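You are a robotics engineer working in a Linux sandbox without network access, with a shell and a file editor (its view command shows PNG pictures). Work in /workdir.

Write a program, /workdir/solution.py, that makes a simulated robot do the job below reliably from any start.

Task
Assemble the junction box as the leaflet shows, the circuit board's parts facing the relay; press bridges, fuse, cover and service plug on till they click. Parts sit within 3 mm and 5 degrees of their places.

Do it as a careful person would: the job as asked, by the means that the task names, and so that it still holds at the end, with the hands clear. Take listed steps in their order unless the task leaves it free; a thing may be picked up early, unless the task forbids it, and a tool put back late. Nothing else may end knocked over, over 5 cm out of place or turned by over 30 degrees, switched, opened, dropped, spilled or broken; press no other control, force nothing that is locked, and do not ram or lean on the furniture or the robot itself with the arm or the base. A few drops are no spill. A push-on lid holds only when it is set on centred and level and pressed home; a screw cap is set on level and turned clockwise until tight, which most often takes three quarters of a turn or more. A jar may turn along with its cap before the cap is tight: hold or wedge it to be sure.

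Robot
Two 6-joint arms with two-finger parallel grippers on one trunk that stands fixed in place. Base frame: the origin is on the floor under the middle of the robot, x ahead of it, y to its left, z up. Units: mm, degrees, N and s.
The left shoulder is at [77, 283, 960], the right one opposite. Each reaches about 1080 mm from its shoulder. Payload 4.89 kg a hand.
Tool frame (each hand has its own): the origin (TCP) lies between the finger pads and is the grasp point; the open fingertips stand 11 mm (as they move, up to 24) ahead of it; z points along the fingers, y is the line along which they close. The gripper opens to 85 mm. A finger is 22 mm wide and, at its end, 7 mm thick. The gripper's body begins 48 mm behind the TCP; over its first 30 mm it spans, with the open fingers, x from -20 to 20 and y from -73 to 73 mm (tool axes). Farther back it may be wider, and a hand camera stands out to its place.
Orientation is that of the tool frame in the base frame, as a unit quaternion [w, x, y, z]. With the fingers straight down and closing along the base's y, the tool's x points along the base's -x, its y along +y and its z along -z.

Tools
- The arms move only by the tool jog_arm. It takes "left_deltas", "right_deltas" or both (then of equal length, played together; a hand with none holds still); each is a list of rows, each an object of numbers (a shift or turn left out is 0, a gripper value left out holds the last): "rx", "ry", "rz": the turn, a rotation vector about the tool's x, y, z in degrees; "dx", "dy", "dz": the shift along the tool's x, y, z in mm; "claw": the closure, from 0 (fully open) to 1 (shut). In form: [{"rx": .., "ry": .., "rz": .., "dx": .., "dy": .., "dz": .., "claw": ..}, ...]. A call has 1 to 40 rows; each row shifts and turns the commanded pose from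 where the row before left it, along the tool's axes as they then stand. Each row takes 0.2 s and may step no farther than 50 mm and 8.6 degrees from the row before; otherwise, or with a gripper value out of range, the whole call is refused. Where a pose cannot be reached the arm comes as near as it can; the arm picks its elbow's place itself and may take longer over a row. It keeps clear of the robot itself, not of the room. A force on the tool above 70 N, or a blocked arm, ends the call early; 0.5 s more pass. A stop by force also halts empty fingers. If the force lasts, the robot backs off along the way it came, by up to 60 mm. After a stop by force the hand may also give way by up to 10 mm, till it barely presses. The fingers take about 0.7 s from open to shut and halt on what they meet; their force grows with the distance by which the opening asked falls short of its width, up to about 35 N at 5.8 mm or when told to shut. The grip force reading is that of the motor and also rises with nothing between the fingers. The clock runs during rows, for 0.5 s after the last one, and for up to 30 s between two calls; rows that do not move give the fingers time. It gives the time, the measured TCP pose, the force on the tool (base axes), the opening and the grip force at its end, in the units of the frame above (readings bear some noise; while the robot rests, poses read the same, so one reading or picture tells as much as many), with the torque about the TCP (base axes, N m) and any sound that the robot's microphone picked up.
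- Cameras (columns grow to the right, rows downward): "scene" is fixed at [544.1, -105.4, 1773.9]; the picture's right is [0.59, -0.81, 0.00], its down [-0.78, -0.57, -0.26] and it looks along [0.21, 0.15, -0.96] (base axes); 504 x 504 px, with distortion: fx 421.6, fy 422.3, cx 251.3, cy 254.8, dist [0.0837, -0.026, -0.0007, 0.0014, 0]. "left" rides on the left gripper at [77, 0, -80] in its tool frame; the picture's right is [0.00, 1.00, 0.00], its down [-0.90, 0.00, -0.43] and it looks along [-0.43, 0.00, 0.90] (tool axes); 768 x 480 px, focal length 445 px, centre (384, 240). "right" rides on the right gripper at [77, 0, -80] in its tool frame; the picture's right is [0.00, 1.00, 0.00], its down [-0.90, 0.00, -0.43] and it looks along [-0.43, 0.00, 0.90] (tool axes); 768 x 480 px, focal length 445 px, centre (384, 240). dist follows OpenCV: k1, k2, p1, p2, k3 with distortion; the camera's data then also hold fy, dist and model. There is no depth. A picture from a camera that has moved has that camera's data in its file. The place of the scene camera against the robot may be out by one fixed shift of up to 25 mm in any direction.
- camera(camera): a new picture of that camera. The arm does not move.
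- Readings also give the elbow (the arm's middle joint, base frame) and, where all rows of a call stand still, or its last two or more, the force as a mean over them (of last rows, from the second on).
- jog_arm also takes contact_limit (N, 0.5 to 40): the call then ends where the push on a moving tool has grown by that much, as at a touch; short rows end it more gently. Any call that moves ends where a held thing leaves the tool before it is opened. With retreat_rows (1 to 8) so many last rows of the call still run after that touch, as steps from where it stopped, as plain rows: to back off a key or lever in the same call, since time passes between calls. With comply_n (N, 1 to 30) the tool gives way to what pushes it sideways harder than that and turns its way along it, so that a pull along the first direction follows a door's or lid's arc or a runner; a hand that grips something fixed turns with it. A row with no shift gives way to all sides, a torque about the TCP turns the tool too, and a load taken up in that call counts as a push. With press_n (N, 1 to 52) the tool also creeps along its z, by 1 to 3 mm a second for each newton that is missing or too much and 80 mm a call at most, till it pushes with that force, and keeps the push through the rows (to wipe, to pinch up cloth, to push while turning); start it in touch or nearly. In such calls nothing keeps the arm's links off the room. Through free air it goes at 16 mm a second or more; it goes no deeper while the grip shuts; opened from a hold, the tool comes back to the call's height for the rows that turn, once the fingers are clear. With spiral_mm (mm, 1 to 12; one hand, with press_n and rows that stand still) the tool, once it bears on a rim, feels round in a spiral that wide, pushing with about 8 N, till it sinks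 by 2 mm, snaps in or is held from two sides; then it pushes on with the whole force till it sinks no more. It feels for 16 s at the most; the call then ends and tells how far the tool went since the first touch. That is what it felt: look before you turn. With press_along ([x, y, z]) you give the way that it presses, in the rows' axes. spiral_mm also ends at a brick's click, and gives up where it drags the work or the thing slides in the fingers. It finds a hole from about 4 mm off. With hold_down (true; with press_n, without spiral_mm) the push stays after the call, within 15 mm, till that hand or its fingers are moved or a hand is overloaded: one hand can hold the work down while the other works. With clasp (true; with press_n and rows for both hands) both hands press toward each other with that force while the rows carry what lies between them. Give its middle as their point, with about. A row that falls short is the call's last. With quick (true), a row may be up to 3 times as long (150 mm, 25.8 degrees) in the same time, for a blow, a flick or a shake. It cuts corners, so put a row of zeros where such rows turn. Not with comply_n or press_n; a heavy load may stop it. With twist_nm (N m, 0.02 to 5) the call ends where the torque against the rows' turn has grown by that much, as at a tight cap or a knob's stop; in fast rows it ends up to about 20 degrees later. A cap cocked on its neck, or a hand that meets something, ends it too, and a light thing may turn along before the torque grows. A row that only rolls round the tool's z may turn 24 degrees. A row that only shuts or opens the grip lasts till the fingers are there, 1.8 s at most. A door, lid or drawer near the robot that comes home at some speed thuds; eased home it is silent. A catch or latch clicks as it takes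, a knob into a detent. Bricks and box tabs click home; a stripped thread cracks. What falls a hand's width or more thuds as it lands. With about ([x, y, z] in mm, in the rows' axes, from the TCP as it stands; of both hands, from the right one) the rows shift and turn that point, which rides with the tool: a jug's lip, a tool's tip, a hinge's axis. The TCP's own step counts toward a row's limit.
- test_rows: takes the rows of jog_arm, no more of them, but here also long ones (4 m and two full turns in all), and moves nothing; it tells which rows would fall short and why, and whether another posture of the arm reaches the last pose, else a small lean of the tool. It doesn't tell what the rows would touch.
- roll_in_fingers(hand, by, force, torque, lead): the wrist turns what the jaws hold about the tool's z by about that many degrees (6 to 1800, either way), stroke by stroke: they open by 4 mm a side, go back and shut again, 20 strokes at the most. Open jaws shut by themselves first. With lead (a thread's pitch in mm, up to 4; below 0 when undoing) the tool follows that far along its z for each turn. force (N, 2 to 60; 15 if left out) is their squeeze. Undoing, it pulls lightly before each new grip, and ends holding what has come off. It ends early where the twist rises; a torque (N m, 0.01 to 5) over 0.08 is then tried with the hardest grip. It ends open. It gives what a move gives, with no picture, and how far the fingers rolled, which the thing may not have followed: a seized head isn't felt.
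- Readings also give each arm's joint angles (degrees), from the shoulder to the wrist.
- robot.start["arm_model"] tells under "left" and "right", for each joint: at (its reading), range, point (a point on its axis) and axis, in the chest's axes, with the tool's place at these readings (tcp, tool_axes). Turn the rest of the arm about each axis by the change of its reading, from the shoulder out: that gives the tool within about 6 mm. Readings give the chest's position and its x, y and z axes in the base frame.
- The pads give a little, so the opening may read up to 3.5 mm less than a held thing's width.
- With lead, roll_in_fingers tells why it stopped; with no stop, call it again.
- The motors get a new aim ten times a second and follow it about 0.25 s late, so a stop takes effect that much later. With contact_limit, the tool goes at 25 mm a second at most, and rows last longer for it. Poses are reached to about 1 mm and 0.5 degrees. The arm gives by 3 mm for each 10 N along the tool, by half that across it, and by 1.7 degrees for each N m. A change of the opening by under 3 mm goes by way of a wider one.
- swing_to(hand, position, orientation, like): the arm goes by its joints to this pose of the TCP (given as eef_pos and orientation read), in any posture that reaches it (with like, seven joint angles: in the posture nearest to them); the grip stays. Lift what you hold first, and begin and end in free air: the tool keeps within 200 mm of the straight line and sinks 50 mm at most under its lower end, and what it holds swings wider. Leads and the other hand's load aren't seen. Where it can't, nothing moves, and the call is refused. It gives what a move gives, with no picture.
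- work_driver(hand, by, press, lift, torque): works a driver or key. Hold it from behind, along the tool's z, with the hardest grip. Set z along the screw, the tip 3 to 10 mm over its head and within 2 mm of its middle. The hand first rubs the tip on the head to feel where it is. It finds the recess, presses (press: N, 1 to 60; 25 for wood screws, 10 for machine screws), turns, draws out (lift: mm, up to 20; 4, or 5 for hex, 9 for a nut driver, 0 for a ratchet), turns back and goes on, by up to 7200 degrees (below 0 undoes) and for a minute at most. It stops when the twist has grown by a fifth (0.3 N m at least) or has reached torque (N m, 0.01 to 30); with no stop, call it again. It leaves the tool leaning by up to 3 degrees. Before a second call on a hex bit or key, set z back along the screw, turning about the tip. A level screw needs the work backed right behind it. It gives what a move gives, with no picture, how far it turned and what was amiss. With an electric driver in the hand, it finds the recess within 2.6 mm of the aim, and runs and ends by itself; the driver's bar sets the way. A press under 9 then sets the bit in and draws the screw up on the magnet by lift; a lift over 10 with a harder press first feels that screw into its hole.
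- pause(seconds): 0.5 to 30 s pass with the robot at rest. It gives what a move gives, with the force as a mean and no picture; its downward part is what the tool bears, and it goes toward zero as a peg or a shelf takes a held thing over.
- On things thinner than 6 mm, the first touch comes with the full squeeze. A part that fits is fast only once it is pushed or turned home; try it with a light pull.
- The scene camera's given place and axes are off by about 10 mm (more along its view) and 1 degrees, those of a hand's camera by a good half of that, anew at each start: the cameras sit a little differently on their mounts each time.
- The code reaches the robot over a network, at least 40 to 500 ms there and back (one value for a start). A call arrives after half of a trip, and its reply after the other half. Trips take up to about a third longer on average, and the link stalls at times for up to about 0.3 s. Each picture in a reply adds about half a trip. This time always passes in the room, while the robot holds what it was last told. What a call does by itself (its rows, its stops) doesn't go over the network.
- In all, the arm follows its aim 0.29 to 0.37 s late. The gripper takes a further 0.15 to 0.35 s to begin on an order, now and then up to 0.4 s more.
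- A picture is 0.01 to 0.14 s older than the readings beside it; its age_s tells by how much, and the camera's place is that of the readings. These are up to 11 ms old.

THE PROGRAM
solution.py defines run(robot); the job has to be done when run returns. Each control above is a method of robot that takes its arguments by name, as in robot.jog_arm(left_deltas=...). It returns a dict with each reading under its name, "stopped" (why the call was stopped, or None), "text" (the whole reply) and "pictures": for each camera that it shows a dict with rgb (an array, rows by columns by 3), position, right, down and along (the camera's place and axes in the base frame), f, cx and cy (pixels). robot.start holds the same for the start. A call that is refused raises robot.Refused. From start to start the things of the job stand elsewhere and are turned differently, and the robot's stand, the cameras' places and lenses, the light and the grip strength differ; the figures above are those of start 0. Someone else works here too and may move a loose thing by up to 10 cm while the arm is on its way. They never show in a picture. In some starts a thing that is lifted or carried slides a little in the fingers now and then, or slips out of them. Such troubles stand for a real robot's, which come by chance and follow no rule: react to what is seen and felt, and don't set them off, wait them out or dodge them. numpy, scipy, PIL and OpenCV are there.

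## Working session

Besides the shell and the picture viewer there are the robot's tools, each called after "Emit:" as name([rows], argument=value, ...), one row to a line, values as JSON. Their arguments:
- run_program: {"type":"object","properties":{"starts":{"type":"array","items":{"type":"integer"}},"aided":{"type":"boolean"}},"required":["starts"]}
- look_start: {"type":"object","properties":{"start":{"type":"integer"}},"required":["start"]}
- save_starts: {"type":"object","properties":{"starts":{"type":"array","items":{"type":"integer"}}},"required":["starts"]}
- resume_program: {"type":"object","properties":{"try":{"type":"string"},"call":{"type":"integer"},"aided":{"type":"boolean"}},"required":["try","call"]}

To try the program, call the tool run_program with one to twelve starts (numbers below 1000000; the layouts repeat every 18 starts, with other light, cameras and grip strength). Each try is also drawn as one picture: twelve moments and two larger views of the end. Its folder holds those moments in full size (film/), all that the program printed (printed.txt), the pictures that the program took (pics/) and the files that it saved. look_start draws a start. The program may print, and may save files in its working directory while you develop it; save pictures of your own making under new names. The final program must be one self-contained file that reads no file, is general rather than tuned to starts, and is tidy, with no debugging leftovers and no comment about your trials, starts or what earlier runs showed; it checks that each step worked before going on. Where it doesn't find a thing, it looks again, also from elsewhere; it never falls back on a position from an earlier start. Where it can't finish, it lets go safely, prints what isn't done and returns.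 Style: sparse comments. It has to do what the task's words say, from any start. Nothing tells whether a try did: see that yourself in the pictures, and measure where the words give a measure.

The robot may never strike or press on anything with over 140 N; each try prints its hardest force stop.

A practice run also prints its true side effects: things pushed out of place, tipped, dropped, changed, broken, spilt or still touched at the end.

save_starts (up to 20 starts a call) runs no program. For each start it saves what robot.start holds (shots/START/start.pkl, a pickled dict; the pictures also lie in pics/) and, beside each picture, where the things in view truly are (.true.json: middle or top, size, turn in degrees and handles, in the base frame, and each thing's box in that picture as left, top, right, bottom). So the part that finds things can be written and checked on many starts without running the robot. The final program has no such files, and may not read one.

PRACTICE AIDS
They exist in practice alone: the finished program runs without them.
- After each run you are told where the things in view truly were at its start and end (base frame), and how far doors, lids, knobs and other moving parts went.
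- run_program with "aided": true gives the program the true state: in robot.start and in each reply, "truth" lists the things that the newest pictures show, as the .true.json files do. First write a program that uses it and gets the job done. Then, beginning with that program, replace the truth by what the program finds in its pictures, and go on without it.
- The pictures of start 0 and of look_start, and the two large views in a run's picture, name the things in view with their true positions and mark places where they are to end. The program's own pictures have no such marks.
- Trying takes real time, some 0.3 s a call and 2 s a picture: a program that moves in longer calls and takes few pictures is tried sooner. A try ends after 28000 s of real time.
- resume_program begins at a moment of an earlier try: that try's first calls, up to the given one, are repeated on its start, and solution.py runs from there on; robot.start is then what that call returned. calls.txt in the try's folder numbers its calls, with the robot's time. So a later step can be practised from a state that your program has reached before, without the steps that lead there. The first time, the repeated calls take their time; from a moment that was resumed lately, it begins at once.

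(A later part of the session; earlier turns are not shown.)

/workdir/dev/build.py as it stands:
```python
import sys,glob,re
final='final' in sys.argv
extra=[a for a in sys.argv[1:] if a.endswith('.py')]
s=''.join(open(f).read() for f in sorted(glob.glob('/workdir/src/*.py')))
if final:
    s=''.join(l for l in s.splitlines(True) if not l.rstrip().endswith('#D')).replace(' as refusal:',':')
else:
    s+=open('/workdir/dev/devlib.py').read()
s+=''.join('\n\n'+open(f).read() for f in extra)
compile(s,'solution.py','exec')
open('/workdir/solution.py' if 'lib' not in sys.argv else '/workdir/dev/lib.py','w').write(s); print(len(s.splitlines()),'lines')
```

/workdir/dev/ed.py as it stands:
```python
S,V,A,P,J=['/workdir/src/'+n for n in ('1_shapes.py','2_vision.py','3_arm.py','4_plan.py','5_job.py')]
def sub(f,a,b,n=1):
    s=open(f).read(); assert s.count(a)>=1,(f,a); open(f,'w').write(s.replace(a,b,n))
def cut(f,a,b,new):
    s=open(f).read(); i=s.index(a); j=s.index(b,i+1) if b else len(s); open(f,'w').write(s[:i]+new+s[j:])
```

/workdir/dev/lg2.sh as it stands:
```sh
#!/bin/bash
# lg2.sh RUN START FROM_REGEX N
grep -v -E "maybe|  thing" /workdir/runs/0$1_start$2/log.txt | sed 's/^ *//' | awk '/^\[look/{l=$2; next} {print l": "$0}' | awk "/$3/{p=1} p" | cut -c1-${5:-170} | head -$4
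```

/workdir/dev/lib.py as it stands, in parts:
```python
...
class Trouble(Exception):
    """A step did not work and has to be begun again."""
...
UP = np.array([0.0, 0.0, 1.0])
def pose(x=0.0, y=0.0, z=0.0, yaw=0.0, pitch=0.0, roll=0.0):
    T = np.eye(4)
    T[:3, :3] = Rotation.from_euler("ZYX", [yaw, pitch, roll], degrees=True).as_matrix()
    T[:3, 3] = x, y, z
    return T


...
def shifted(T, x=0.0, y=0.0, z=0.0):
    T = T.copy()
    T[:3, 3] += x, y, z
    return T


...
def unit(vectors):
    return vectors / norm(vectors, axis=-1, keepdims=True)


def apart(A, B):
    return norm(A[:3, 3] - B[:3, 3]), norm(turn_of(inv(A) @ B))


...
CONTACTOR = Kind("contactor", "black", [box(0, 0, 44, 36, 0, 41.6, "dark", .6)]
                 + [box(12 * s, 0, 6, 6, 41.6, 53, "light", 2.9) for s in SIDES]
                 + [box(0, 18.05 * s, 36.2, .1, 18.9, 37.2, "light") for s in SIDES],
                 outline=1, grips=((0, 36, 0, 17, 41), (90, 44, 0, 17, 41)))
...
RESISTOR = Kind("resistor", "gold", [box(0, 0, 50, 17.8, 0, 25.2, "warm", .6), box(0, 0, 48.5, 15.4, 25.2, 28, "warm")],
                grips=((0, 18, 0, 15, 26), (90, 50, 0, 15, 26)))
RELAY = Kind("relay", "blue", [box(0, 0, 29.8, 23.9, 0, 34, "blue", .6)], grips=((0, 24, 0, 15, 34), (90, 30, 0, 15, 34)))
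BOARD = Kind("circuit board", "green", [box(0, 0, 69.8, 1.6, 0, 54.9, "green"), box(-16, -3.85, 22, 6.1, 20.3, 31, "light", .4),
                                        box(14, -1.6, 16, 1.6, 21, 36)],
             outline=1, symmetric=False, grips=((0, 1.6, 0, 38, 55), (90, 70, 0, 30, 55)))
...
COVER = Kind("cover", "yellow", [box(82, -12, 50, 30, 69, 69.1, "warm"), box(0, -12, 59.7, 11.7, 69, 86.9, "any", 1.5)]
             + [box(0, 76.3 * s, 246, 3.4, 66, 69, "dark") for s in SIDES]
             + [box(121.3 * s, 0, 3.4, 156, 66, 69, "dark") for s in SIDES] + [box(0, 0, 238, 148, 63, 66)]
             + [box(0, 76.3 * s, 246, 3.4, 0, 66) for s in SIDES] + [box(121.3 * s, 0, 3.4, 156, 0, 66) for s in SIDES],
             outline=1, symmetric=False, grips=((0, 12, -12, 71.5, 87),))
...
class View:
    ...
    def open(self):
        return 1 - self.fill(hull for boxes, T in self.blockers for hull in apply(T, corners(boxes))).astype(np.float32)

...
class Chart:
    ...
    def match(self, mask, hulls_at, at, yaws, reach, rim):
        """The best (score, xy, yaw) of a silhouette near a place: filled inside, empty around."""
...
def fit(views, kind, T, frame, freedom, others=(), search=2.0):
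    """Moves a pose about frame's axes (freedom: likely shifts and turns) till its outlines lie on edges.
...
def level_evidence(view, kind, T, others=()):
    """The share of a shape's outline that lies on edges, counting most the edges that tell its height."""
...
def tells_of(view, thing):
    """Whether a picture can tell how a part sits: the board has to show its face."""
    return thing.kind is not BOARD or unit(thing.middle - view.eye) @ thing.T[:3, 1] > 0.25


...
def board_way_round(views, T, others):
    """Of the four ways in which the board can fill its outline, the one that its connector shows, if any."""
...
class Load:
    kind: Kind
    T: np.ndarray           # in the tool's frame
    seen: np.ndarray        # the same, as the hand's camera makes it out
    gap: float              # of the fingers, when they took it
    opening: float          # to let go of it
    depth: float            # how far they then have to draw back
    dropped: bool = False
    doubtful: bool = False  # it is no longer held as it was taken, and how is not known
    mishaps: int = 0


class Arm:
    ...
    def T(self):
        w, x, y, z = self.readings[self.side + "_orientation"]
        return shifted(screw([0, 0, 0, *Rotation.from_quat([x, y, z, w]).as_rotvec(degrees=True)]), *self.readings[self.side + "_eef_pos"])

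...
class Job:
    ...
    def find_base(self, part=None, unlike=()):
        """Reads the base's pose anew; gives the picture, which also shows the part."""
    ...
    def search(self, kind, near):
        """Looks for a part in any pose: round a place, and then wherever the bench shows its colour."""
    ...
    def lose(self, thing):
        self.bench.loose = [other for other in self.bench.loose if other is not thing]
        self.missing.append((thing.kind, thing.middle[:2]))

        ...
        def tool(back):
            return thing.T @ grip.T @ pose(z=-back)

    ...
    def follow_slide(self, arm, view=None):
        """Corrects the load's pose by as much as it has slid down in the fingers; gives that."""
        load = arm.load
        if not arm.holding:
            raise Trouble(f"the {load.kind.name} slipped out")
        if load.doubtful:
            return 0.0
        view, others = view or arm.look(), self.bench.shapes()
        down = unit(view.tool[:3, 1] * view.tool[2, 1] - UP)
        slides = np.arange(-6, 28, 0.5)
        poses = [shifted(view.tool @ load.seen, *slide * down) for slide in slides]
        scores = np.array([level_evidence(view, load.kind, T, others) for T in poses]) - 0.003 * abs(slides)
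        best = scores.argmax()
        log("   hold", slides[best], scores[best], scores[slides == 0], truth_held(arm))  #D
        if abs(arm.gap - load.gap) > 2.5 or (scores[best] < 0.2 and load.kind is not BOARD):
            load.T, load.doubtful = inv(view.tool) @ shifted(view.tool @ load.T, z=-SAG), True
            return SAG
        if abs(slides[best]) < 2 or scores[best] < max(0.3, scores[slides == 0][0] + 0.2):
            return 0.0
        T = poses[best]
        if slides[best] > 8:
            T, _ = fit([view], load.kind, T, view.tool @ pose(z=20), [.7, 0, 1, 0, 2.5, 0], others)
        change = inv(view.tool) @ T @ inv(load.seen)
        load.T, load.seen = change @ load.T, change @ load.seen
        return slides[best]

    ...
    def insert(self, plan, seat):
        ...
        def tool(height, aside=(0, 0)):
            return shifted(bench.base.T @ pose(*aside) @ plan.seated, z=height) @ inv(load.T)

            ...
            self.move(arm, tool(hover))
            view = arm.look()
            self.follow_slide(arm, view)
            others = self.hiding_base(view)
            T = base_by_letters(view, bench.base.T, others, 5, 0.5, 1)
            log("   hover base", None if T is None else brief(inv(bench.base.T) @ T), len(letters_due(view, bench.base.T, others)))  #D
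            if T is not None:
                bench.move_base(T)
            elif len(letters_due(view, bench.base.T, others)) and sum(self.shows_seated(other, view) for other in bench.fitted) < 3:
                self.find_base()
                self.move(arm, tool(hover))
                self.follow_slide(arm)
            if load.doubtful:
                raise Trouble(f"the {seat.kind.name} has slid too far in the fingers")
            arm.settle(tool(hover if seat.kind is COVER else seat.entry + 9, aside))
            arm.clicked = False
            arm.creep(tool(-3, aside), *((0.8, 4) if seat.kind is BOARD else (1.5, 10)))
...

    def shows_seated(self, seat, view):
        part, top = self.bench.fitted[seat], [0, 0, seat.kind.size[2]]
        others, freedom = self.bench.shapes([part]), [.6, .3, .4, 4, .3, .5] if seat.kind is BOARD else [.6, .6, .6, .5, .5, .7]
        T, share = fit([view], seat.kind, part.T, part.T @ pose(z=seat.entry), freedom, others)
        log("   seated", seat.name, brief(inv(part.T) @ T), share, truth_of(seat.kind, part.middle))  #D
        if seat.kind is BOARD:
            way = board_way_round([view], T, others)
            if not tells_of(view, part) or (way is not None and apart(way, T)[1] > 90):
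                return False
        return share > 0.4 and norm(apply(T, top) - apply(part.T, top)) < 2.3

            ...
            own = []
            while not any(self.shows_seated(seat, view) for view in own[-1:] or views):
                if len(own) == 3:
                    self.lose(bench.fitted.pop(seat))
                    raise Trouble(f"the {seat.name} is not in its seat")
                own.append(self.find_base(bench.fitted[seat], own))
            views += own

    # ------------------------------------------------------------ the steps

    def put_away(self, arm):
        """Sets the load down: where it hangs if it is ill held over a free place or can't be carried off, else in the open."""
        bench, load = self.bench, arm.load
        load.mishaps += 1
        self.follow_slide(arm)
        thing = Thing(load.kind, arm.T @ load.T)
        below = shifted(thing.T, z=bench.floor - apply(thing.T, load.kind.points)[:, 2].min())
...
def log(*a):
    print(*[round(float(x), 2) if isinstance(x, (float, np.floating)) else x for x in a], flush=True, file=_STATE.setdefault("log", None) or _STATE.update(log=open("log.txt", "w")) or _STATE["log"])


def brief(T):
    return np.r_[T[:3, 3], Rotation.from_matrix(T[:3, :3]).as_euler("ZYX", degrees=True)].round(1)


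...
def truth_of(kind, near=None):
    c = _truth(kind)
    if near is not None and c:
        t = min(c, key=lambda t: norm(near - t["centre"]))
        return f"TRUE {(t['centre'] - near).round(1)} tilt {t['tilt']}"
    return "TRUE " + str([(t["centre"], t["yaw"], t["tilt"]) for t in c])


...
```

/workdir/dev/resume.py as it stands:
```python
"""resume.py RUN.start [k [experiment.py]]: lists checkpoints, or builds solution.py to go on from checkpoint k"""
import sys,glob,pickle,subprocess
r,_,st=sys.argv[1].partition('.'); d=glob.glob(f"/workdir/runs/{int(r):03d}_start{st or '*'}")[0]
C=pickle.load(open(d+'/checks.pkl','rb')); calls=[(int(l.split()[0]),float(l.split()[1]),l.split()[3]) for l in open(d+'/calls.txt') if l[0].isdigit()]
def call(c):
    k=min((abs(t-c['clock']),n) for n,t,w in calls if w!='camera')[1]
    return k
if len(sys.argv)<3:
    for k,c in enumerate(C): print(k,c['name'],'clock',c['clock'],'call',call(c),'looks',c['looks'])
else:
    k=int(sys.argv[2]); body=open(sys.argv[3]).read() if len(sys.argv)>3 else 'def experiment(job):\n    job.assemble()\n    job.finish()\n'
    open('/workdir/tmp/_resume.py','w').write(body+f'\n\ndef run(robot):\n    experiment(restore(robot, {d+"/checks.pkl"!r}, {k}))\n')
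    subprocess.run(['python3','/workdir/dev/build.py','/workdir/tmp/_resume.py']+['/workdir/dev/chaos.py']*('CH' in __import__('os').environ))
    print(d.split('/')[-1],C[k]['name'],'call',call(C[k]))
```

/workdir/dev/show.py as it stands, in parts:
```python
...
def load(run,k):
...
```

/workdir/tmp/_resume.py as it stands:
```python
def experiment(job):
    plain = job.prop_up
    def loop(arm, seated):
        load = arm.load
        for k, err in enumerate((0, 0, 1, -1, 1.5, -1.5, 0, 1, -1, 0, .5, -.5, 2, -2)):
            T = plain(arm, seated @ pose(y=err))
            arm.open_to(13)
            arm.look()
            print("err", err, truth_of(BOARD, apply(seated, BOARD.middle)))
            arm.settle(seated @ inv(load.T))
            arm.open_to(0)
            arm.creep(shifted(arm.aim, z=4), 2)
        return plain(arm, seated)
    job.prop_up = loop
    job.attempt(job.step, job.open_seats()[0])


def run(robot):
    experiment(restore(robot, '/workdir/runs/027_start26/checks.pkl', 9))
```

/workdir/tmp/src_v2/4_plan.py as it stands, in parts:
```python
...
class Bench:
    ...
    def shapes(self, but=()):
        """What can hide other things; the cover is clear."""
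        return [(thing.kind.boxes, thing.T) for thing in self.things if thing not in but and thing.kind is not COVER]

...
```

View /workdir/tmp/a.png

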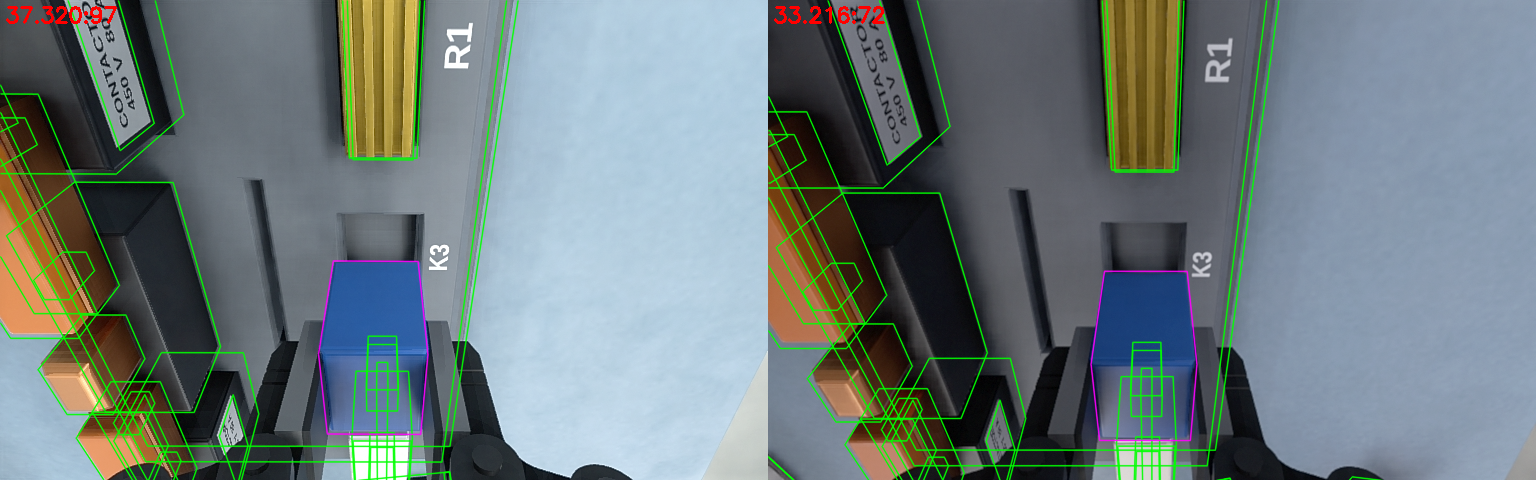

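```bash
cd /workdir && cat > dev/t_slide.py <<'E'
"""score curves of every hold check up to the first accepted slide"""
import sys,glob,re,pickle
sys.path.insert(0,'/workdir/dev')
import lib
from lib import *
from show import load
lib.log=lambda *a:None
out=[]
dirs=[(r,d) for r in (26,27,30,33,34,35,36,37) for d in sorted(glob.glob(f'/workdir/runs/{r:03d}_start*'))][int(sys.argv[1])::2]
slides=np.arange(-6,28,.5)
for r,d in dirs:
    run=f"{r}.{d.split('start')[1]}"; look=None; ref=None; want=False; n=0
    for l in open(d+'/log.txt'):
        if re.match(r'   gap ',l): want=True; ref=None
        elif m:=re.search(r'\[look (\d+)',l):
            look=int(m[1])
            if want: ref=look; want=False; seen=None; n=0
        elif (m:=re.match(r'   hold (\S+) (\S+) \[(\S+)\s*\] TRUE \[(.*)\] tilt (\d+)',l)) and ref is not None:
            v=load(run,look)
            if v.held is None: continue
            if seen is None:
                g=load(run,ref); held=v.held.T; T=g.tool@held
                th=[t for t in g.things if not(t.kind is v.held.kind and norm(t.T[:3,3]-T[:3,3])<10)]
                S,_=fit([g],v.held.kind,T,g.tool@pose(z=10),[.8,.5,.8,0,1,0],[(t.kind.boxes,t.T) for t in th if t.kind is not COVER]); seen=inv(g.tool)@S
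            if not np.allclose(held,v.held.T): ref=None; continue
            down=unit(v.tool[:3,1]*v.tool[2,1]-UP); others=[(t.kind.boxes,t.T) for t in v.things if t.kind is not COVER]
            sc=[np.array([level_evidence(v,v.held.kind,shifted(v.tool@seen,*s*down),o) for s in slides]) for o in (others,())]
            out.append(dict(run=run,look=look,kind=v.held.kind.name,n=n,true=-float(m[4].split()[2]),tilt=int(m[5]),logged=float(m[1]),sc=sc)); n+=1
pickle.dump(out,open(f'/workdir/tmp/slide_out{sys.argv[1]}.pkl','wb'))
E
time (OMP_NUM_THREADS=1 python3 dev/t_slide.py 0 & OMP_NUM_THREADS=1 python3 dev/t_slide.py 1; wait)
```

```text
real	6m32.085s
user	12m38.988s
sys	0m3.723s
```

```bash
cd /workdir && cat > dev/t_slide_sum.py <<'E'
import pickle,numpy as np
R=sum((pickle.load(open(f'/workdir/tmp/slide_out{k}.pkl','rb')) for k in (0,1)),[])
slides=np.arange(-6,28,.5); print(len(R))
def old(sc,kind):
    s=sc-0.003*abs(slides); b=s.argmax()
    return decide(s,b,kind)
def decide(s,b,kind):
    if s[b]<0.2 and kind!='circuit board': return 30
    if abs(slides[b])<2 or s[b]<max(.3,s[slides==0][0]+.2): return 0
    return slides[b]
def pen(p):
    def f(sc,kind):
        s=sc-0.003*abs(slides); return decide(s,(s-p*(slides>6)).argmax(),kind)
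    return f
for name,f,j in (('old',old,0),('no occl',old,1),('pen.2',pen(.2),0),('pen.1',pen(.1),0),('pen.1 no occl',pen(.1),1),('pen.2 no occl',pen(.2),1)):
    print(name)
    for r in R:
        e=f(r['sc'][j],r['kind'])
        if abs(e-r['true'])>3.6 and not (e==30 and r['true']>20): print('    ',r['run'],r['look'],r['kind'],'n',r['n'],'true',r['true'],'tilt',r['tilt'],'est',e,'near',r['sc'][j][slides<=6].max().round(2),'far',r['sc'][j][slides>6].max().round(2))
E
python3 dev/t_slide_sum.py
```

```text
1515
old
     26.4 155 circuit board n 1 true -3.7 tilt 0 est 0 near 0.22 far 0.42
     26.9 28 contactor n 1 true 28.4 tilt 0 est 0 near 0.02 far 0.37
     34.230 25 contactor n 1 true 33.7 tilt 0 est 0 near 0.45 far 0.09
     37.320 97 relay n 1 true 1.1 tilt 0 est 25.5 near 0.83 far 0.92
     26.11 22 contactor n 1 true 32.6 tilt 0 est -5.0 near 0.43 far 0.15
     30.110 41 bridge n 1 true 0.7 tilt 0 est 30 near 0.2 far 0.01
     33.216 72 relay n 1 true 0.5 tilt 0 est 24.0 near 0.77 far 0.88
     36.303 22 contactor n 1 true 32.4 tilt 12 est 24.5 near 0.08 far 0.57
     37.308 79 circuit board n 1 true -1.5 tilt 0 est 5.5 near 0.65 far 0.62
no occl
     26.4 37 contactor n 2 true 5.4 tilt 0 est 0 near 0.7 far 0.83
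     26.4 155 circuit board n 1 true -3.7 tilt 0 est 0 near 0.22 far 0.42
     26.9 28 contactor n 1 true 28.4 tilt 0 est 0 near 0.02 far 0.37
     34.230 25 contactor n 1 true 33.7 tilt 0 est 0 near 0.45 far 0.09
     26.11 22 contactor n 1 true 32.6 tilt 0 est 27.5 near 0.43 far 0.52
     30.110 41 bridge n 1 true 0.7 tilt 0 est 30 near 0.2 far 0.01
     36.303 22 contactor n 1 true 32.4 tilt 12 est 27.5 near 0.08 far 0.56
     37.308 79 circuit board n 1 true -1.5 tilt 0 est 5.5 near 0.65 far 0.62
pen.2
     26.4 155 circuit board n 1 true -3.7 tilt 0 est 0 near 0.22 far 0.42
     26.9 28 contactor n 1 true 28.4 tilt 0 est 0 near 0.02 far 0.37
     34.230 25 contactor n 1 true 33.7 tilt 0 est 0 near 0.45 far 0.09
     26.11 22 contactor n 1 true 32.6 tilt 0 est -5.0 near 0.43 far 0.15
     30.110 41 bridge n 1 true 0.7 tilt 0 est 30 near 0.2 far 0.01
     36.303 22 contactor n 1 true 32.4 tilt 12 est 24.5 near 0.08 far 0.57
     37.308 79 circuit board n 1 true -1.5 tilt 0 est 5.5 near 0.65 far 0.62
pen.1
     26.4 155 circuit board n 1 true -3.7 tilt 0 est 0 near 0.22 far 0.42
     26.9 28 contactor n 1 true 28.4 tilt 0 est 0 near 0.02 far 0.37
     34.230 25 contactor n 1 true 33.7 tilt 0 est 0 near 0.45 far 0.09
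     26.11 22 contactor n 1 true 32.6 tilt 0 est -5.0 near 0.43 far 0.15
     30.110 41 bridge n 1 true 0.7 tilt 0 est 30 near 0.2 far 0.01
     36.303 22 contactor n 1 true 32.4 tilt 12 est 24.5 near 0.08 far 0.57
     37.308 79 circuit board n 1 true -1.5 tilt 0 est 5.5 near 0.65 far 0.62
pen.1 no occl
     26.4 37 contactor n 2 true 5.4 tilt 0 est 0 near 0.7 far 0.83
     26.4 155 circuit board n 1 true -3.7 tilt 0 est 0 near 0.22 far 0.42
     26.9 28 contactor n 1 true 28.4 tilt 0 est 0 near 0.02 far 0.37
     34.230 25 contactor n 1 true 33.7 tilt 0 est 0 near 0.45 far 0.09
     26.11 22 contactor n 1 true 32.6 tilt 0 est -5.0 near 0.43 far 0.52
     30.110 41 bridge n 1 true 0.7 tilt 0 est 30 near 0.2 far 0.01
     36.303 22 contactor n 1 true 32.4 tilt 12 est 27.5 near 0.08 far 0.56
     37.308 79 circuit board n 1 true -1.5 tilt 0 est 5.5 near 0.65 far 0.62
pen.2 no occl
     26.4 37 contactor n 2 true 5.4 tilt 0 est 0 near 0.7 far 0.83
     26.4 155 circuit board n 1 true -3.7 tilt 0 est 0 near 0.22 far 0.42
     26.9 28 contactor n 1 true 28.4 tilt 0 est 0 near 0.02 far 0.37
     34.230 25 contactor n 1 true 33.7 tilt 0 est 0 near 0.45 far 0.09
     26.11 22 contactor n 1 true 32.6 tilt 0 est -5.0 near 0.43 far 0.52
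     30.110 41 bridge n 1 true 0.7 tilt 0 est 30 near 0.2 far 0.01
     36.303 22 contactor n 1 true 32.4 tilt 12 est 27.5 near 0.08 far 0.56
     37.308 79 circuit board n 1 true -1.5 tilt 0 est 5.5 near 0.65 far 0.62
```

```bash
cd /workdir && PYTHONPATH=dev python3 - <<'E'
from ed import *
cut(J,"    def shows_seated(self, seat, view):","    # ------------------------------------------------------------ the steps",'''    def shows_seated(self, seat, views):
        """Whether pictures show a part in its seat, and do not show it much better with one end propped up."""
        kind, part, top = seat.kind, self.bench.fitted[seat], pose(z=seat.kind.size[2])
        views, others = [view for view in views if tells_of(view, part)], self.bench.shapes([part])
        freedom = [.6, .3, .4, 4, .3, .5] if kind is BOARD else [.6, .6, .6, .5, .5, .7]
        T, share = fit(views, kind, part.T, part.T @ pose(z=seat.entry), freedom, others)
        log("   seated", seat.name, brief(inv(part.T) @ T), share, truth_of(kind, part.middle), len(views))  #D
        if share < 0.45 or apart(T @ top, part.T @ top)[0] > 2.3:
            return False
        if kind is BOARD:
            way = board_way_round(views, T, others)
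            return way is None or apart(way, T)[1] < 90
        if seat.clicks:
            return True
        T, rival = fit(views, kind, part.T, part.T @ top, [2, 2, 2, 4, 4, 2], others)
        log("   rival", brief(inv(part.T) @ T), rival)  #D
        return rival < share + 0.25 or apart(T, part.T)[1] < 5

    def inspect(self, *seats):
        """Each part has to show in its seat; one that does not click, from two sides at least."""
        bench, views = self.bench, []
        for seat in sorted(seats, key=lambda seat: seat.kind is not BOARD):
            most = len(views) + 4
            while len(views) < (1 if seat.clicks else 2) or not self.shows_seated(seat, views):
                if len(views) == most:
                    self.lose(bench.fitted.pop(seat))
                    raise Trouble(f"the {seat.name} is not in its seat")
                views.append(self.find_base(bench.fitted[seat], views))

''')
sub(J,"sum(self.shows_seated(other, view) for other","sum(self.shows_seated(other, [view]) for other")
sub(J,"        best = scores.argmax()\n        log(\"   hold\"","        best = np.argmax(scores - 0.2 * (slides > 6))   # a long slide is rare and needs more proof\n        log(\"   hold\"")
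sub(J,"        load.T, load.seen = change @ load.T, change @ load.seen\n","        load.T, load.seen, load.slid = change @ load.T, change @ load.seen, load.slid + slides[best]\n")
sub(J,"""            if load.doubtful:
                raise Trouble(f"the {seat.kind.name} has slid""","""            if load.doubtful or (load.slid > 7 and seat.kind in (CONTACTOR, RESISTOR, RELAY)):
                raise Trouble(f"the {seat.kind.name} has slid""")
sub(A,"    dropped: bool = False\n","    slid: float = 0.0       # down the fingers, since then\n    dropped: bool = False\n")
E
git diff --stat; sed -n 135,352p src/4_plan.py
```

```text
    def tolls(poses):
        room = bench.rooms(arm, poses)
        toll = 1 + (np.maximum(margin - room, 0) / 2.5) ** 2
        if arm.load:
            toll += (poses[:, 2, 3] - low) / 30 + (np.maximum(arm.load.kind.radius + 60 - bench.inland(poses[:, :3, 3]), 0) / 20) ** 2
        free = arm.reaches(poses) | (norm(poses[:, :3, 3] - start[:3, 3], axis=1) < 2)
        return np.where(free & (room > min(4, tightest - 1)), toll, np.inf)

    def straight(A, B):
        steps = arm.steps(A, B, 8, 4)
        return 8 * steps * tolls(arm.line(A, B, (np.arange(int(steps) + 1) + 0.5) / int(steps + 1))).mean()

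    if straight(start, goal) <= 9 * arm.steps(start, goal, 8, 4):
        return [goal]

    # A lattice of poses: along the straight line, on many levels, and drawn in toward the shoulder.
    steps = arm.steps(start, goal, 14, 7)
    line = arm.line(start, goal, np.linspace(0, 1, int(steps) + 2))
    levels = np.unique(np.r_[np.arange(low, max(high + 40, bench.floor + 250), 12), high])
    inward = unit((arm.shoulder - line[:, :3, 3]) * [1, 1, 0])
    for pulls in (np.arange(0, 50, 16), np.arange(0, 300, 16)):
        nodes = np.tile(line[:, None, None], (1, len(levels), len(pulls), 1, 1))
        nodes[..., :3, 3] += pulls[:, None] * inward[:, None, None]
        nodes[..., 2, 3] = levels[:, None]
        toll = np.concatenate([tolls(layer.reshape(-1, 4, 4)) for layer in nodes])
        index = np.arange(len(toll)).reshape(nodes.shape[:3])
        nodes, padded = nodes.reshape(-1, 4, 4), np.pad(index, 1, "edge")
        edges = []
        for step in product((1, 2), (0, 1, 2), (0, 1, 2)):
            a, b = index.ravel(), padded[tuple(slice(k, k + n) for k, n in zip(step, index.shape))].ravel()
            edges.append(a * len(toll) + b)
        a, b = np.divmod(np.unique(edges), len(toll))
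        along = (a // index[0].size != b // index[0].size) * 14 * steps / (len(line) - 1)
        weights = (np.maximum(norm(nodes[a, :3, 3] - nodes[b, :3, 3], axis=1), along) + 0.01) * (toll[a] + toll[b]) / 2
        first, last = (index[k, levels.searchsorted(T[2, 3]), 0] for k, T in ((0, start), (-1, goal)))
        spent, before = dijkstra(coo_matrix((weights, (a, b)), (len(toll),) * 2), indices=first, return_predecessors=True)
        if np.isfinite(spent[last]):
            break
    else:
        raise Trouble(f"there is no free way for the {arm.side} arm")

    path = [last]
    while path[0] != first:
        path.insert(0, before[path[0]])
    waypoints = []
    while len(path) > 1:
        skip = next(k for k in range(len(path) - 1, 0, -1)
                    if k == 1 or straight(nodes[path[0]], nodes[path[k]]) < 1.08 * (spent[path[k]] - spent[path[0]]) + 5)
        path = path[skip:]
        waypoints.append(nodes[path[0]])
    return waypoints


# ---------------------------------------------------------------- ways to hold a part

THIN = 5.0      # narrower grips hold the board by its faces


@dataclass(eq=False)
class Grip:
    T: np.ndarray           # the tool's pose on the part
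    width: float
    cost: float
    depth: float            # how far the fingertips pass the part's nearest point
    rest: np.ndarray        # how the part is set down from this grip
    hands_over: bool = False

    def balls(self, play=0.0):
        """The hand, in the part's frame."""
        balls = hand_balls(self.width + play)
        return np.c_[apply(self.T, balls[:, :3]), balls[:, 3]]


@cache
def grips(kind):
    found = []

    def add(frame, tilt, width, past, cost, lands=0):
        """The fingers close along the frame's y; the face that lies at the tilt lands is on top when the part is set down."""
        for turned in (frame, frame @ pose(yaw=180)):
            T, rest = turned @ downward(0, tilt) @ pose(z=past - fingertip(width)), pose(pitch=lands) @ inv(turned)
            rest = np.eye(4) if rest[2, 2] > 0.9 else shifted(rest, z=-apply(rest, kind.points)[:, 2].min())
            grip = Grip(T, width, cost, fingertip(width) - apply(inv(T), kind.points)[:, 2].min(), rest)
            low = (apply(rest, grip.balls()[:, :3])[:, 2] - grip.balls()[:, 3]).min()
            grip.rest = shifted(rest, z=max(2.5 - low, 0))
            if low > (-12 if kind is BOARD else 2):
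                found.append(grip)

    for (rank, (turn, width, y, foot, top)), tilt in product(enumerate(kind.grips), range(-56, 57, 8)):
        tip = foot + 11 * abs(np.sin(np.radians(tilt)))
        for x in (0, 16, -16) if width < THIN else (0,):
            cost = abs(tilt) + 2 * (tilt < 0) + (50 if kind is BOARD else 25) * rank + abs(x)
            add(pose(x, y, (tip + top) / 2, turn), tilt, width, (top - tip) / 2 / np.cos(np.radians(tilt)), cost)
    if kind is BOARD:
        # For a board that lies flat: by its connector, or by two edges where they are raised; or by any edge that stands up.
        (length, _, height), tops = kind.size, [grip.balls(18) for grip in found if grip.cost < 35]
        for z in (20, 25):
            add(pose(-16, -0.8, z, roll=90) @ pose(yaw=90), 0, 22, -1.3, 80 + z)
        for side, lean, past, way in product(SIDES, (0, 20, -20), (6, 3.5), (0, 1, -1)):
            cost = 122 + abs(lean) / 2 - 2 * past
            add(pose(0, 0, height / 2 + 12 * way, 90), 90 * side + lean, length, past, cost + 8 * abs(way), 90 * side)
            add(pose(20 * way, 0, height / 2, pitch=90) @ pose(yaw=90), 90 * side + lean, height, past, cost + 10, 90 * side)
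        for pitch, edge in ((90, length), (-90, length), (180, height)):
            add(pose(z=height / 2, pitch=pitch) @ pose(z=edge / 2), 0, 1.6, 15, 150)
        for grip in found:
            grip.hands_over = grip.width > THIN and sum(between(top, grip.balls()).min() > 7 for top in tops) > 3
    elif kind is not COVER:
        # For a part on its side or on its head: grips that turn it a quarter upward, and ones that only move it into the open.
        for axis, side, past in product((0, 1), SIDES, (7, 3, 0, -2.5)):
            if past > 0 or axis or kind is not FUSE:
                for tilt, lands, cost in ((45, 0, 75), (57, 0, 79), (135, 90, 105), (147, 90, 109),
                                          (90, 90, 150), (110, 90, 170), (170, 180, 160)):
                    add(pose(*kind.middle, 90 - 90 * axis), side * tilt, kind.size[axis], past, cost - 3 * past, side * lands)
        for turn, tilt, past in product(range(0, 360, 90), (0, 20, -20), (7, 3, -2.5)):
            add(pose(*kind.middle, turn, roll=90), tilt, kind.size[2], past, 145 + abs(tilt) - 3 * past)
    return sorted(found, key=lambda grip: grip.cost)


@dataclass
class Plan:
    thing: Thing
    arm: Arm
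    grip: Grip
    opening: float
    cost: float
    seated: np.ndarray = None       # the part's pose on the base, if it goes straight there
    staged: np.ndarray = None       # else its pose on the bench; with neither it goes to the other hand
    parked: bool = False            # the board goes into its slot the wrong way round, for a better grip


def takes(bench, arm, grip, T, thing=None):
    """The opening with which the arm can take a part at T or let go of it there, if any."""
    tool = T @ grip.T
    if tool[2, 2] < -0.5 and arm.reaches(np.array([tool, shifted(tool, z=25), tool @ pose(z=-grip.depth - 22)]), 2).all():
        poses = [tool @ pose(z=-back) for back in (0, 10, 25, 45, 70)]
        if bench.rooms(arm, poses[:1], grip.width, [thing])[0] > 2:
            for play in (18, 12, 7):
                if bench.rooms(arm, poses, min(grip.width + play, WIDEST), [thing]).min() > 2:
                    return min(grip.width + play, WIDEST)
    return None


def direct_plans(bench, arms, thing, T, seat, most):
    """Ways to take a part at T and seat it, with grips that cost at most so much."""
    for arm, grip in product(arms, grips(seat.kind)):
        if grip.cost <= most and (opening := takes(bench, arm, grip, T, thing)):
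            for turn in (0, 180) if seat.kind.symmetric or (seat.kind is BOARD and grip.width > THIN) else (0,):
                goal, parked = seat.T @ pose(yaw=turn), seat.kind is BOARD and turn > 0
                home = bench.base.T @ goal
                if arm.reaches(shifted(home @ grip.T, z=seat.hover), 4) and takes(bench, arm, grip, home, thing):
                    stretch, roll, _ = arm.posture(np.array([T, home]) @ grip.T)
                    strain = np.maximum(stretch - 700, 0).sum() / 15 + (abs(roll).sum() + np.ptp(roll)) / 60
                    risk = (grip.width + 18 - opening) / 2 + 5 * arm.failures[grip] ** 2
                    yield Plan(thing, arm, grip, opening, grip.cost + strain + risk + 60 * parked, seated=goal, parked=parked)


def free_places(bench, arm, grip, thing):
    """Poses on the bench at which the arm can set a part down, the handiest first."""
    places = np.array([[x, y, bench.floor + 20] for x, y in product(range(480, 961, 30), range(-510, 511, 30))])
    places = places[bench.inland(places) > max(thing.kind.radius, 85)]
    places = places[bench.gaps(np.pad(places, ((0, 0), (0, 1)), constant_values=thing.kind.radius), [thing]) > 29]
    for place in sorted(places, key=lambda place: norm(place - thing.middle) + 0.7 * norm(place - bench.base.middle))[:90:2]:
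        goals = [pose(*place[:2], bench.floor, yaw_of(thing.T) + turn) @ grip.rest for turn in range(0, 360, 45)]
        yield from (goal for goal in sorted(goals, key=lambda goal: apart(goal, thing.T)[1]) if takes(bench, arm, grip, goal, thing))


def make_plan(bench, arms, thing, seat, most):
    """Straight to the seat if an arm can do that with a grip that costs at most so much, else by way of the bench or the other hand."""
    plans = list(direct_plans(bench, arms, thing, thing.T, seat, {BOARD: 84, COVER: 50}.get(seat.kind, most)))
    if plans and (seat.kind is not COVER or bench.stands(thing)):
        return min(plans, key=lambda plan: plan.cost)
    picks = [Plan(thing, arm, grip, opening, grip.cost + 50 + 5 * arm.failures[grip] ** 2) for grip, arm in product(grips(thing.kind), arms)
             if (opening := takes(bench, arm, grip, thing.T, thing))]
    if offers := [plan for plan in picks if plan.grip.hands_over]:
        return min(offers, key=lambda plan: plan.cost + norm(plan.arm.shoulder - thing.middle) / 10 + 20 * plan.grip.T[2, 0])

    def then_cost(T):
        if T[2, 2] > 0.9 and thing.kind is not BOARD:
            return min((then.cost for then in direct_plans(bench, arms, thing, T, seat, most - 8)), default=np.inf)
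        if thing.kind is BOARD and abs(T[2, 1]) < 0.5:
            return 0
        upward = [grip for grip in grips(thing.kind) if grip.hands_over or grip.rest[2, 2] > T[2, 2] + 0.5]
        return 0 if any(takes(bench, arm, grip, T, thing) for grip, arm in product(upward, arms)) else np.inf

    def needless_lean(plan):
        return norm(lean_and_yaw(thing.T @ plan.grip.T)[0]) * (plan.grip.rest[2, 2] < thing.T[2, 2] + 0.5)

    for plan in sorted(picks, key=lambda plan: plan.cost + needless_lean(plan))[:8]:
        least = np.inf
        for tried, place in enumerate(free_places(bench, plan.arm, plan.grip, thing)):
            if (cost := then_cost(place)) < least:
                plan.staged, least = place, cost
            if least < 12 + tried / 4:
                break
        if plan.staged is not None:
            return plan
    return None


def meeting(bench, giver, seat):
    """A pose at which a hand can offer the board to the other one, low and near and not over the base."""
    held, options = giver.load.T, []
    side = np.sign(held[2, 1])
    for x, y, lean, turn, spin in product(range(520, 901, 60), range(-350, 351, 70), (30, 15), (0, 30, 60, -30), (0, 15, -15)):
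        heading = giver.posture(pose(x, y, bench.floor) @ downward(0))[2] - turn * giver.outward
        for z in (85, 115, 150):
            T = pose(x, y, bench.floor + z, heading - 90 * side, roll=-lean * side) @ pose(pitch=spin) @ pose(*-BOARD.middle) @ inv(held)
            over_base = max(200 - norm(bench.base.middle[:2] - [x, y]), 0)
            options.append((apart(T, giver.aim)[0] + abs(y) / 2 + 3 * z + 3 * abs(spin) - lean + 2 * abs(turn - 30) + 2 * over_base, T))
    tools = np.array([T for _, T in sorted(options, key=lambda option: option[0])])
    tools = tools[giver.reaches(tools, 4) & giver.reaches(tools @ pose(z=-50)) & (bench.inland(tools[:, :3, 3]) > 110)]
    for tool in tools[np.minimum(bench.rooms(giver, tools), bench.rooms(giver, tools @ pose(z=-50))) > 16]:
        offered = giver.body([tool], giver.gap)[0]
        for plan in direct_plans(bench, [giver.partner], None, tool @ held, seat, 35):
            taking = giver.partner.body([tool @ held @ plan.grip.T @ pose(z=-back) for back in (0, 30, 60)], plan.opening)
            if between(taking.reshape(-1, 4), offered).min() > 6:
                return tool
    raise Trouble("there is no place for the hands to meet")bash: git: command not found
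```

```bash
cd /workdir && python3 dev/resume.py 37.318
```

```text
0 contactor K1 clock 113.0 call 39 looks 18
1 contactor K1 clock 171.7 call 54 looks 22
2 contactor K1 clock 202.6 call 64 looks 27
3 contactor K2 clock 282.7 call 84 looks 33
4 bridge at K1 clock 345.6 call 106 looks 39
5 bridge at K2 clock 401.9 call 126 looks 45
6 fuse clock 458.1 call 147 looks 51
7 resistor clock 520.9 call 170 looks 58
8 relay clock 586.3 call 194 looks 66
9 circuit board clock 636.4 call 214 looks 72
10 cover clock 734.3 call 246 looks 81
11 service plug clock 826.3 call 275 looks 90
```

```bash
cd /workdir && python3 dev/resume.py 37.318 10
```

```text
2236 lines
037_start318 cover call 246
```

Emit:
resume_program(try="037_start318", call=246, aided=true)

```text
start 318: the program ran to its end; ended at 1009 s after 97 calls; force stops 0; side effects: none; picture: runs/038_start318/film.png
truly, at the start (base frame, mm): junction box base middle [753.0, -15.0, 775.0], turned -77.0 degrees; black contactor middle [807.0, -447.0, 766.0], turned 134.0 degrees; black contactor middle [890.0, -316.0, 766.0], turned 105.0 degrees; blue relay middle [702.0, -190.0, 757.0], turned 146.0 degrees; gold resistor middle [890.0, -370.0, 754.0], turned 6.0 degrees; green circuit board middle [919.0, 261.0, 771.0], turned -105.0 degrees; white fuse middle [916.0, 11.0, 755.0], turned 103.0 degrees; copper bridge middle [785.0, -220.0, 749.0], turned -180.0 degrees; copper bridge middle [710.0, -247.0, 749.0], turned 151.0 degrees; clear cover middle [738.0, 252.0, 783.0], turned 163.0 degrees; orange service plug middle [606.0, -33.0, 765.0], turned 109.0 degrees
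truly, at the end (base frame, mm): junction box base middle [753.0, -15.0, 775.0], turned -77.0 degrees; black contactor middle [770.0, 66.0, 774.0], turned 103.0 degrees; black contactor middle [804.0, -80.0, 774.0], turned 103.0 degrees; blue relay middle [712.0, -33.0, 765.0], turned 103.0 degrees; gold resistor middle [728.0, -98.0, 762.0], turned 103.0 degrees; green circuit board middle [744.0, -17.0, 775.0], turned -77.0 degrees; white fuse middle [695.0, 43.0, 775.0], turned 103.0 degrees; copper bridge middle [777.0, 37.0, 800.0], turned -77.0 degrees; copper bridge middle [798.0, -52.0, 800.0], turned 103.0 degrees; clear cover middle [753.0, -15.0, 792.0], turned -77.0 degrees; orange service plug middle [787.0, -7.0, 815.0], turned 103.0 degrees
Mishap: the resistor is not in its seat
The junction box is assembled.
```

```bash
cd /workdir; dev/lg2.sh 38 318 '.' 90 190
```

```text
0: base [ 0.  -0.2  0.  -0.   0.   0. ] 3
1: base [ 0.4  0.4  0.  -0.1  0.   0. ] 3
1: seated circuit board [-0.5  0.6 -0.3 -0.2  0.   1.4] 0.69 TRUE [ 0.7  0.8 -1.4] tilt 1 2
1: way round [0.85 0.   0.   0.  ]
1: seated contactor K1 [ 0.7 -0.1 -0.4 -0.1  0.  -0. ] 0.96 TRUE [-1.1  0.7 -1.5] tilt 0 2
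1: rival [ 1.7 -0.3 -1.1  0.3 -1.3  0.3] 0.94
1: seated contactor K2 [ 0.7 -0.2 -0.6 -0.1  0.2 -0.1] 1.0 TRUE [-0.4  1.  -1.5] tilt 0 2
1: rival [ 0.5 -0.4 -1.  -0.1  0.3 -0. ] 1.0
1: seated bridge at K1 [ 0.4 -0.5 -0.3  0.  -0.  -0.1] 0.98 TRUE [-0.6  0.5 -0.3] tilt 0 2
1: seated bridge at K2 [ 0.2 -0.5 -0.2 -0.1  0.  -0.1] 1.0 TRUE [ 0.2  0.2 -0.3] tilt 0 2
1: seated fuse [ 0.2 -0.6 -0.7  0.1  0.3 -0.4] 0.76 TRUE [-0.1  0.2 -1. ] tilt 0 2
1: seated resistor [ 0.  -1.1  0.3  0.2  0.   0.2] 0.2 TRUE [ 0.6 -3.5  5. ] tilt 15 2
2: base [-0.1 -0.4  0.   0.   0.   0. ] 3
2: seated resistor [-1.  -1.2  0.4  0.9 -0.1  0.2] 0.42 TRUE [ 0.9 -3.5  5. ] tilt 15 3
3: base [-0.3  0.3  0.  -0.   0.   0. ] 3
3: seated resistor [-1.1 -0.9  0.3  0.9 -0.1  0.2] 0.41 TRUE [ 0.7 -3.8  5. ] tilt 15 4
4: base [-0.  -0.3  0.  -0.   0.   0. ] 3
4: seated resistor [-1.1 -1.   0.5  1.  -0.1  0.3] 0.36 TRUE [ 1.  -3.8  5. ] tilt 15 5
5: base [-0.  -0.2  0.   0.1  0.   0. ] 3
5: seated resistor [-1.1 -1.1  0.7  1.  -0.1  0.3] 0.38 TRUE [ 1.2 -3.8  5. ] tilt 15 6
5: TROUBLE the resistor is not in its seat
6: base [-0.2 -0.2  0.   0.   0.   0. ] 3
10: made out (array([ 728.09, -101.15,  768.74]), array([ 728.9, -104.8,  755.2,  -77.3,  -15.5,   -0.1]), 1.06) TRUE [([728.0, -102.0, 768.0], 103.0, 15)]
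11: way up [ 0.2 -0. ]
11: resistor right grip 0 direct [ 728.9 -104.8  755.2  -77.3  -15.5   -0.1]
12: measured [ 728.9 -105.   755.1  -77.6  -15.4    0.1] share 0.74 moved [ 0.1  0.  -0.2 -0.2  0.2  0.1]
12: measured [ 729.  -104.9  755.3  -77.5  -15.7    0.2] share 0.87 moved [ 0.1  0.1 -0.  -0.1 -0.2  0.2]
13: measured [ 728.7 -104.5  754.3  -77.7  -15.8    0.2] share 0.94 moved [-0.7 -0.1 -0.8 -0.2 -0.1 -0. ]
13: measured [ 729.  -104.9  755.3  -77.6  -15.9    0.4] share 0.85 moved [ 0.   0.   0.  -0.1 -0.2  0.2]
13: gap 17.9 force [ 0.7 -0.3  0. ] off [ 1.  -0.3 -0.3  0.1 -0.   0. ]
14: lifted None 17.9 [-0.5  0.5 -1.1]
15: hold 0.0 0.68 [0.68] TRUE [-0.3 -0.7 -1.2] tilt 15
16: hold 0.5 0.83 [0.8] TRUE [ 0.1 -0.1  0.1] tilt 0
16: hover base [0.1 0.1 0.  0.  0.  0. ] 1
16: down [ 0.5  1.  -0.  -0.1 -0.   0.1] [-1.2  0.7  3.5] 17.9  
17: base [ 0.1  0.2  0.  -0.1  0.   0. ] 3
18: base [-0.1 -0.2  0.   0.   0.   0. ] 3
18: seated resistor [-0.1  0.5  0.  -0.1  0.  -0.1] 0.68 TRUE [ 1.3  0.2 -1. ] tilt 0 2
18: rival [-0.5 -0.3 -0.5 -0.1  1.  -3. ] 0.77
19: base [-0.2 -0.2  0.   0.1  0.   0. ] 3
20: base [ 0.1  0.3  0.  -0.1  0.   0. ] 3
20: seated circuit board [-0.4  0.7  0.1 -0.1 -0.   1.6] 0.8 TRUE [ 1.3  0.3 -1.4] tilt 1 2
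20: way round [0.98 0.   0.   0.  ]
20: seated contactor K1 [ 0.8  0.2 -0.  -0.2  0.1 -0.1] 0.95 TRUE [-0.4  0.3 -1.5] tilt 0 2
20: rival [ 0.9  0.1  0.  -0.2 -0.  -0.3] 0.95
20: seated contactor K2 [ 0.6 -0.1 -0.3  0.1  0.1 -0. ] 1.0 TRUE [ 0.2  0.5 -1.5] tilt 0 2
20: rival [ 0.7 -0.1 -0.4  0.2  0.1  0. ] 1.0
20: seated bridge at K1 [ 0.4 -0.2  0.   0.  -0.  -0. ] 0.93 TRUE [ 0.   0.  -0.3] tilt 0 2
20: seated bridge at K2 [ 0.3 -0.4  0.1 -0.   0.  -0. ] 1.0 TRUE [ 0.8 -0.2 -0.3] tilt 0 2
20: seated fuse [ 0.3 -0.6 -0.2  0.   0.2 -0.7] 0.86 TRUE [ 0.5 -0.3 -1. ] tilt 0 2
20: seated relay [ 0.4 -0.6  0.1  0.1 -0.   0.1] 0.94 TRUE [ 0.1 -0.2 -1. ] tilt 0 2
20: rival [ 0.4 -0.6  0.1  0.1 -0.   0.2] 0.9
20: seated resistor [-0.3  0.4 -0.1 -0.1 -0.  -0.1] 0.93 TRUE [ 1.2  0.1 -1. ] tilt 0 2
20: rival [ 0.3  0.4 -0.7 -0.6 -0.8 -1.2] 0.94
20: cover left grip 0 direct [738.  251.2 741.  163.5   0.    0. ]
21: measured [738.4 251.6 741.  163.3   0.    0. ] share 0.88 moved [ 1.   0.7  0.  -0.2  0.   0. ]
21: measured [738.4 251.6 741.  163.3   0.    0. ] share 0.88 moved [ 1.   0.7  0.  -0.2  0.   0. ]
22: measured [738.2 252.  741.  163.3   0.    0. ] share 0.91 moved [ 0.2 -0.3  0.   0.   0.   0. ]
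22: measured [738.3 251.9 741.  163.2   0.    0. ] share 0.87 moved [ 0.2 -0.3  0.  -0.   0.   0. ]
22: gap 12.0 force [ 0.7 -0.2  0.4] off [ 0.4 -0.8  0.3 -0.2 -0.1 -0.2]
23: lifted None 12.0 [ 0.  -0.1 -2.8]
24: hold 0.0 0.79 [0.79] TRUE [-0.1 -0.2 -1. ] tilt 0
25: hold 0.0 0.88 [0.88] TRUE [-0.9 -0.5  0.1] tilt 0
25: hover base [ 0.3 -0.   0.   0.1  0.   0. ] 1
25: down [-0.7  0.6  0.1  0.2  0.1  0.1] [ 0.9 -1.1 -2.4] 12.0 11 (left hand): the force on the tool ch snap
26: base [-0.3 -0.2  0.  -0.   0.   0. ] 3
26: seated cover [-0.1  0.3  0.1 -0.1 -0.3 -0. ] 0.91 TRUE [ 0.2  0.2 -0.5] tilt 0 1
26: service plug left grip 0 direct [606.1 -32.7 741.  108.4   0.    0. ]
27: measured [606.8 -33.2 741.  108.3   0.    0. ] share 1.0 moved [-0.  0.  0.  0.  0.  0.]
27: measured [606.8 -33.2 741.  108.3   0.    0. ] share 1.0 moved [-0.  0.  0.  0.  0.  0.]
28: measured [606.6 -32.8 741.  108.4   0.    0. ] share 1.0 moved [0.5 0.1 0.  0.  0.  0. ]
28: measured [606.6 -32.9 741.  108.3   0.    0. ] share 0.99 moved [ 0.4  0.1  0.  -0.   0.   0. ]
28: gap 13.9 force [ 0.2 -0.5 -0.3] off [-0.7  0.6 -0.6 -0.2  0.   0. ]
29: lifted None 13.9 [ 0.9  0.1 -0.8]
30: hold 0.0 0.98 [0.98] TRUE [ 0.6 -0.8 -0.9] tilt 0
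31: hold 0.0 0.97 [0.97] TRUE [ 0.3 -0.3 -1.3] tilt 1
31: hover base [ 0.3  0.9  0.  -0.1  0.   0. ] 2
31: down [ 0.5  0.4  0.9  0.3 -0.2 -0. ] [-0.7  0.6  0.3] 13.9 27 (left hand): the force on the tool ch snap
32: base [-0.2  0.1  0.   0.1  0.   0. ] 2
32: seated service plug [ 0.1  0.3  0.1  0.1 -0.  -0. ] 1.0 TRUE [-0.9  0.3 -0.7] tilt 0 1
```

```bash
cd /workdir && python3 dev/resume.py 37.318 7
```

```text
2236 lines
037_start318 resistor call 170
```

Emit:
resume_program(try="037_start318", call=170, aided=true)

```text
start 318: the program ran to its end; ended at 941 s after 150 calls; force stops 0; side effects: none; picture: runs/039_start318/film.png
truly, at the start (base frame, mm): junction box base middle [753.0, -15.0, 775.0], turned -77.0 degrees; black contactor middle [807.0, -447.0, 766.0], turned 134.0 degrees; black contactor middle [890.0, -316.0, 766.0], turned 105.0 degrees; blue relay middle [702.0, -190.0, 757.0], turned 146.0 degrees; gold resistor middle [890.0, -370.0, 754.0], turned 6.0 degrees; green circuit board middle [919.0, 261.0, 771.0], turned -105.0 degrees; white fuse middle [916.0, 11.0, 755.0], turned 103.0 degrees; copper bridge middle [785.0, -220.0, 749.0], turned -180.0 degrees; copper bridge middle [710.0, -247.0, 749.0], turned 151.0 degrees; clear cover middle [738.0, 252.0, 783.0], turned 163.0 degrees; orange service plug middle [606.0, -33.0, 765.0], turned 109.0 degrees
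truly, at the end (base frame, mm): junction box base middle [754.0, -15.0, 775.0], turned -77.0 degrees; black contactor middle [771.0, 66.0, 774.0], turned 103.0 degrees; black contactor middle [804.0, -80.0, 774.0], turned 103.0 degrees; blue relay middle [713.0, -33.0, 765.0], turned 103.0 degrees; gold resistor middle [727.0, -98.0, 762.0], turned 103.0 degrees; green circuit board middle [745.0, -17.0, 775.0], turned -77.0 degrees; white fuse middle [695.0, 43.0, 775.0], turned 103.0 degrees; copper bridge middle [777.0, 37.0, 800.0], turned -77.0 degrees; copper bridge middle [798.0, -52.0, 800.0], turned 103.0 degrees; clear cover middle [754.0, -15.0, 792.0], turned -77.0 degrees; orange service plug middle [788.0, -7.0, 815.0], turned 103.0 degrees
Mishap: the resistor has slid too far in the fingers
The junction box is assembled.
```

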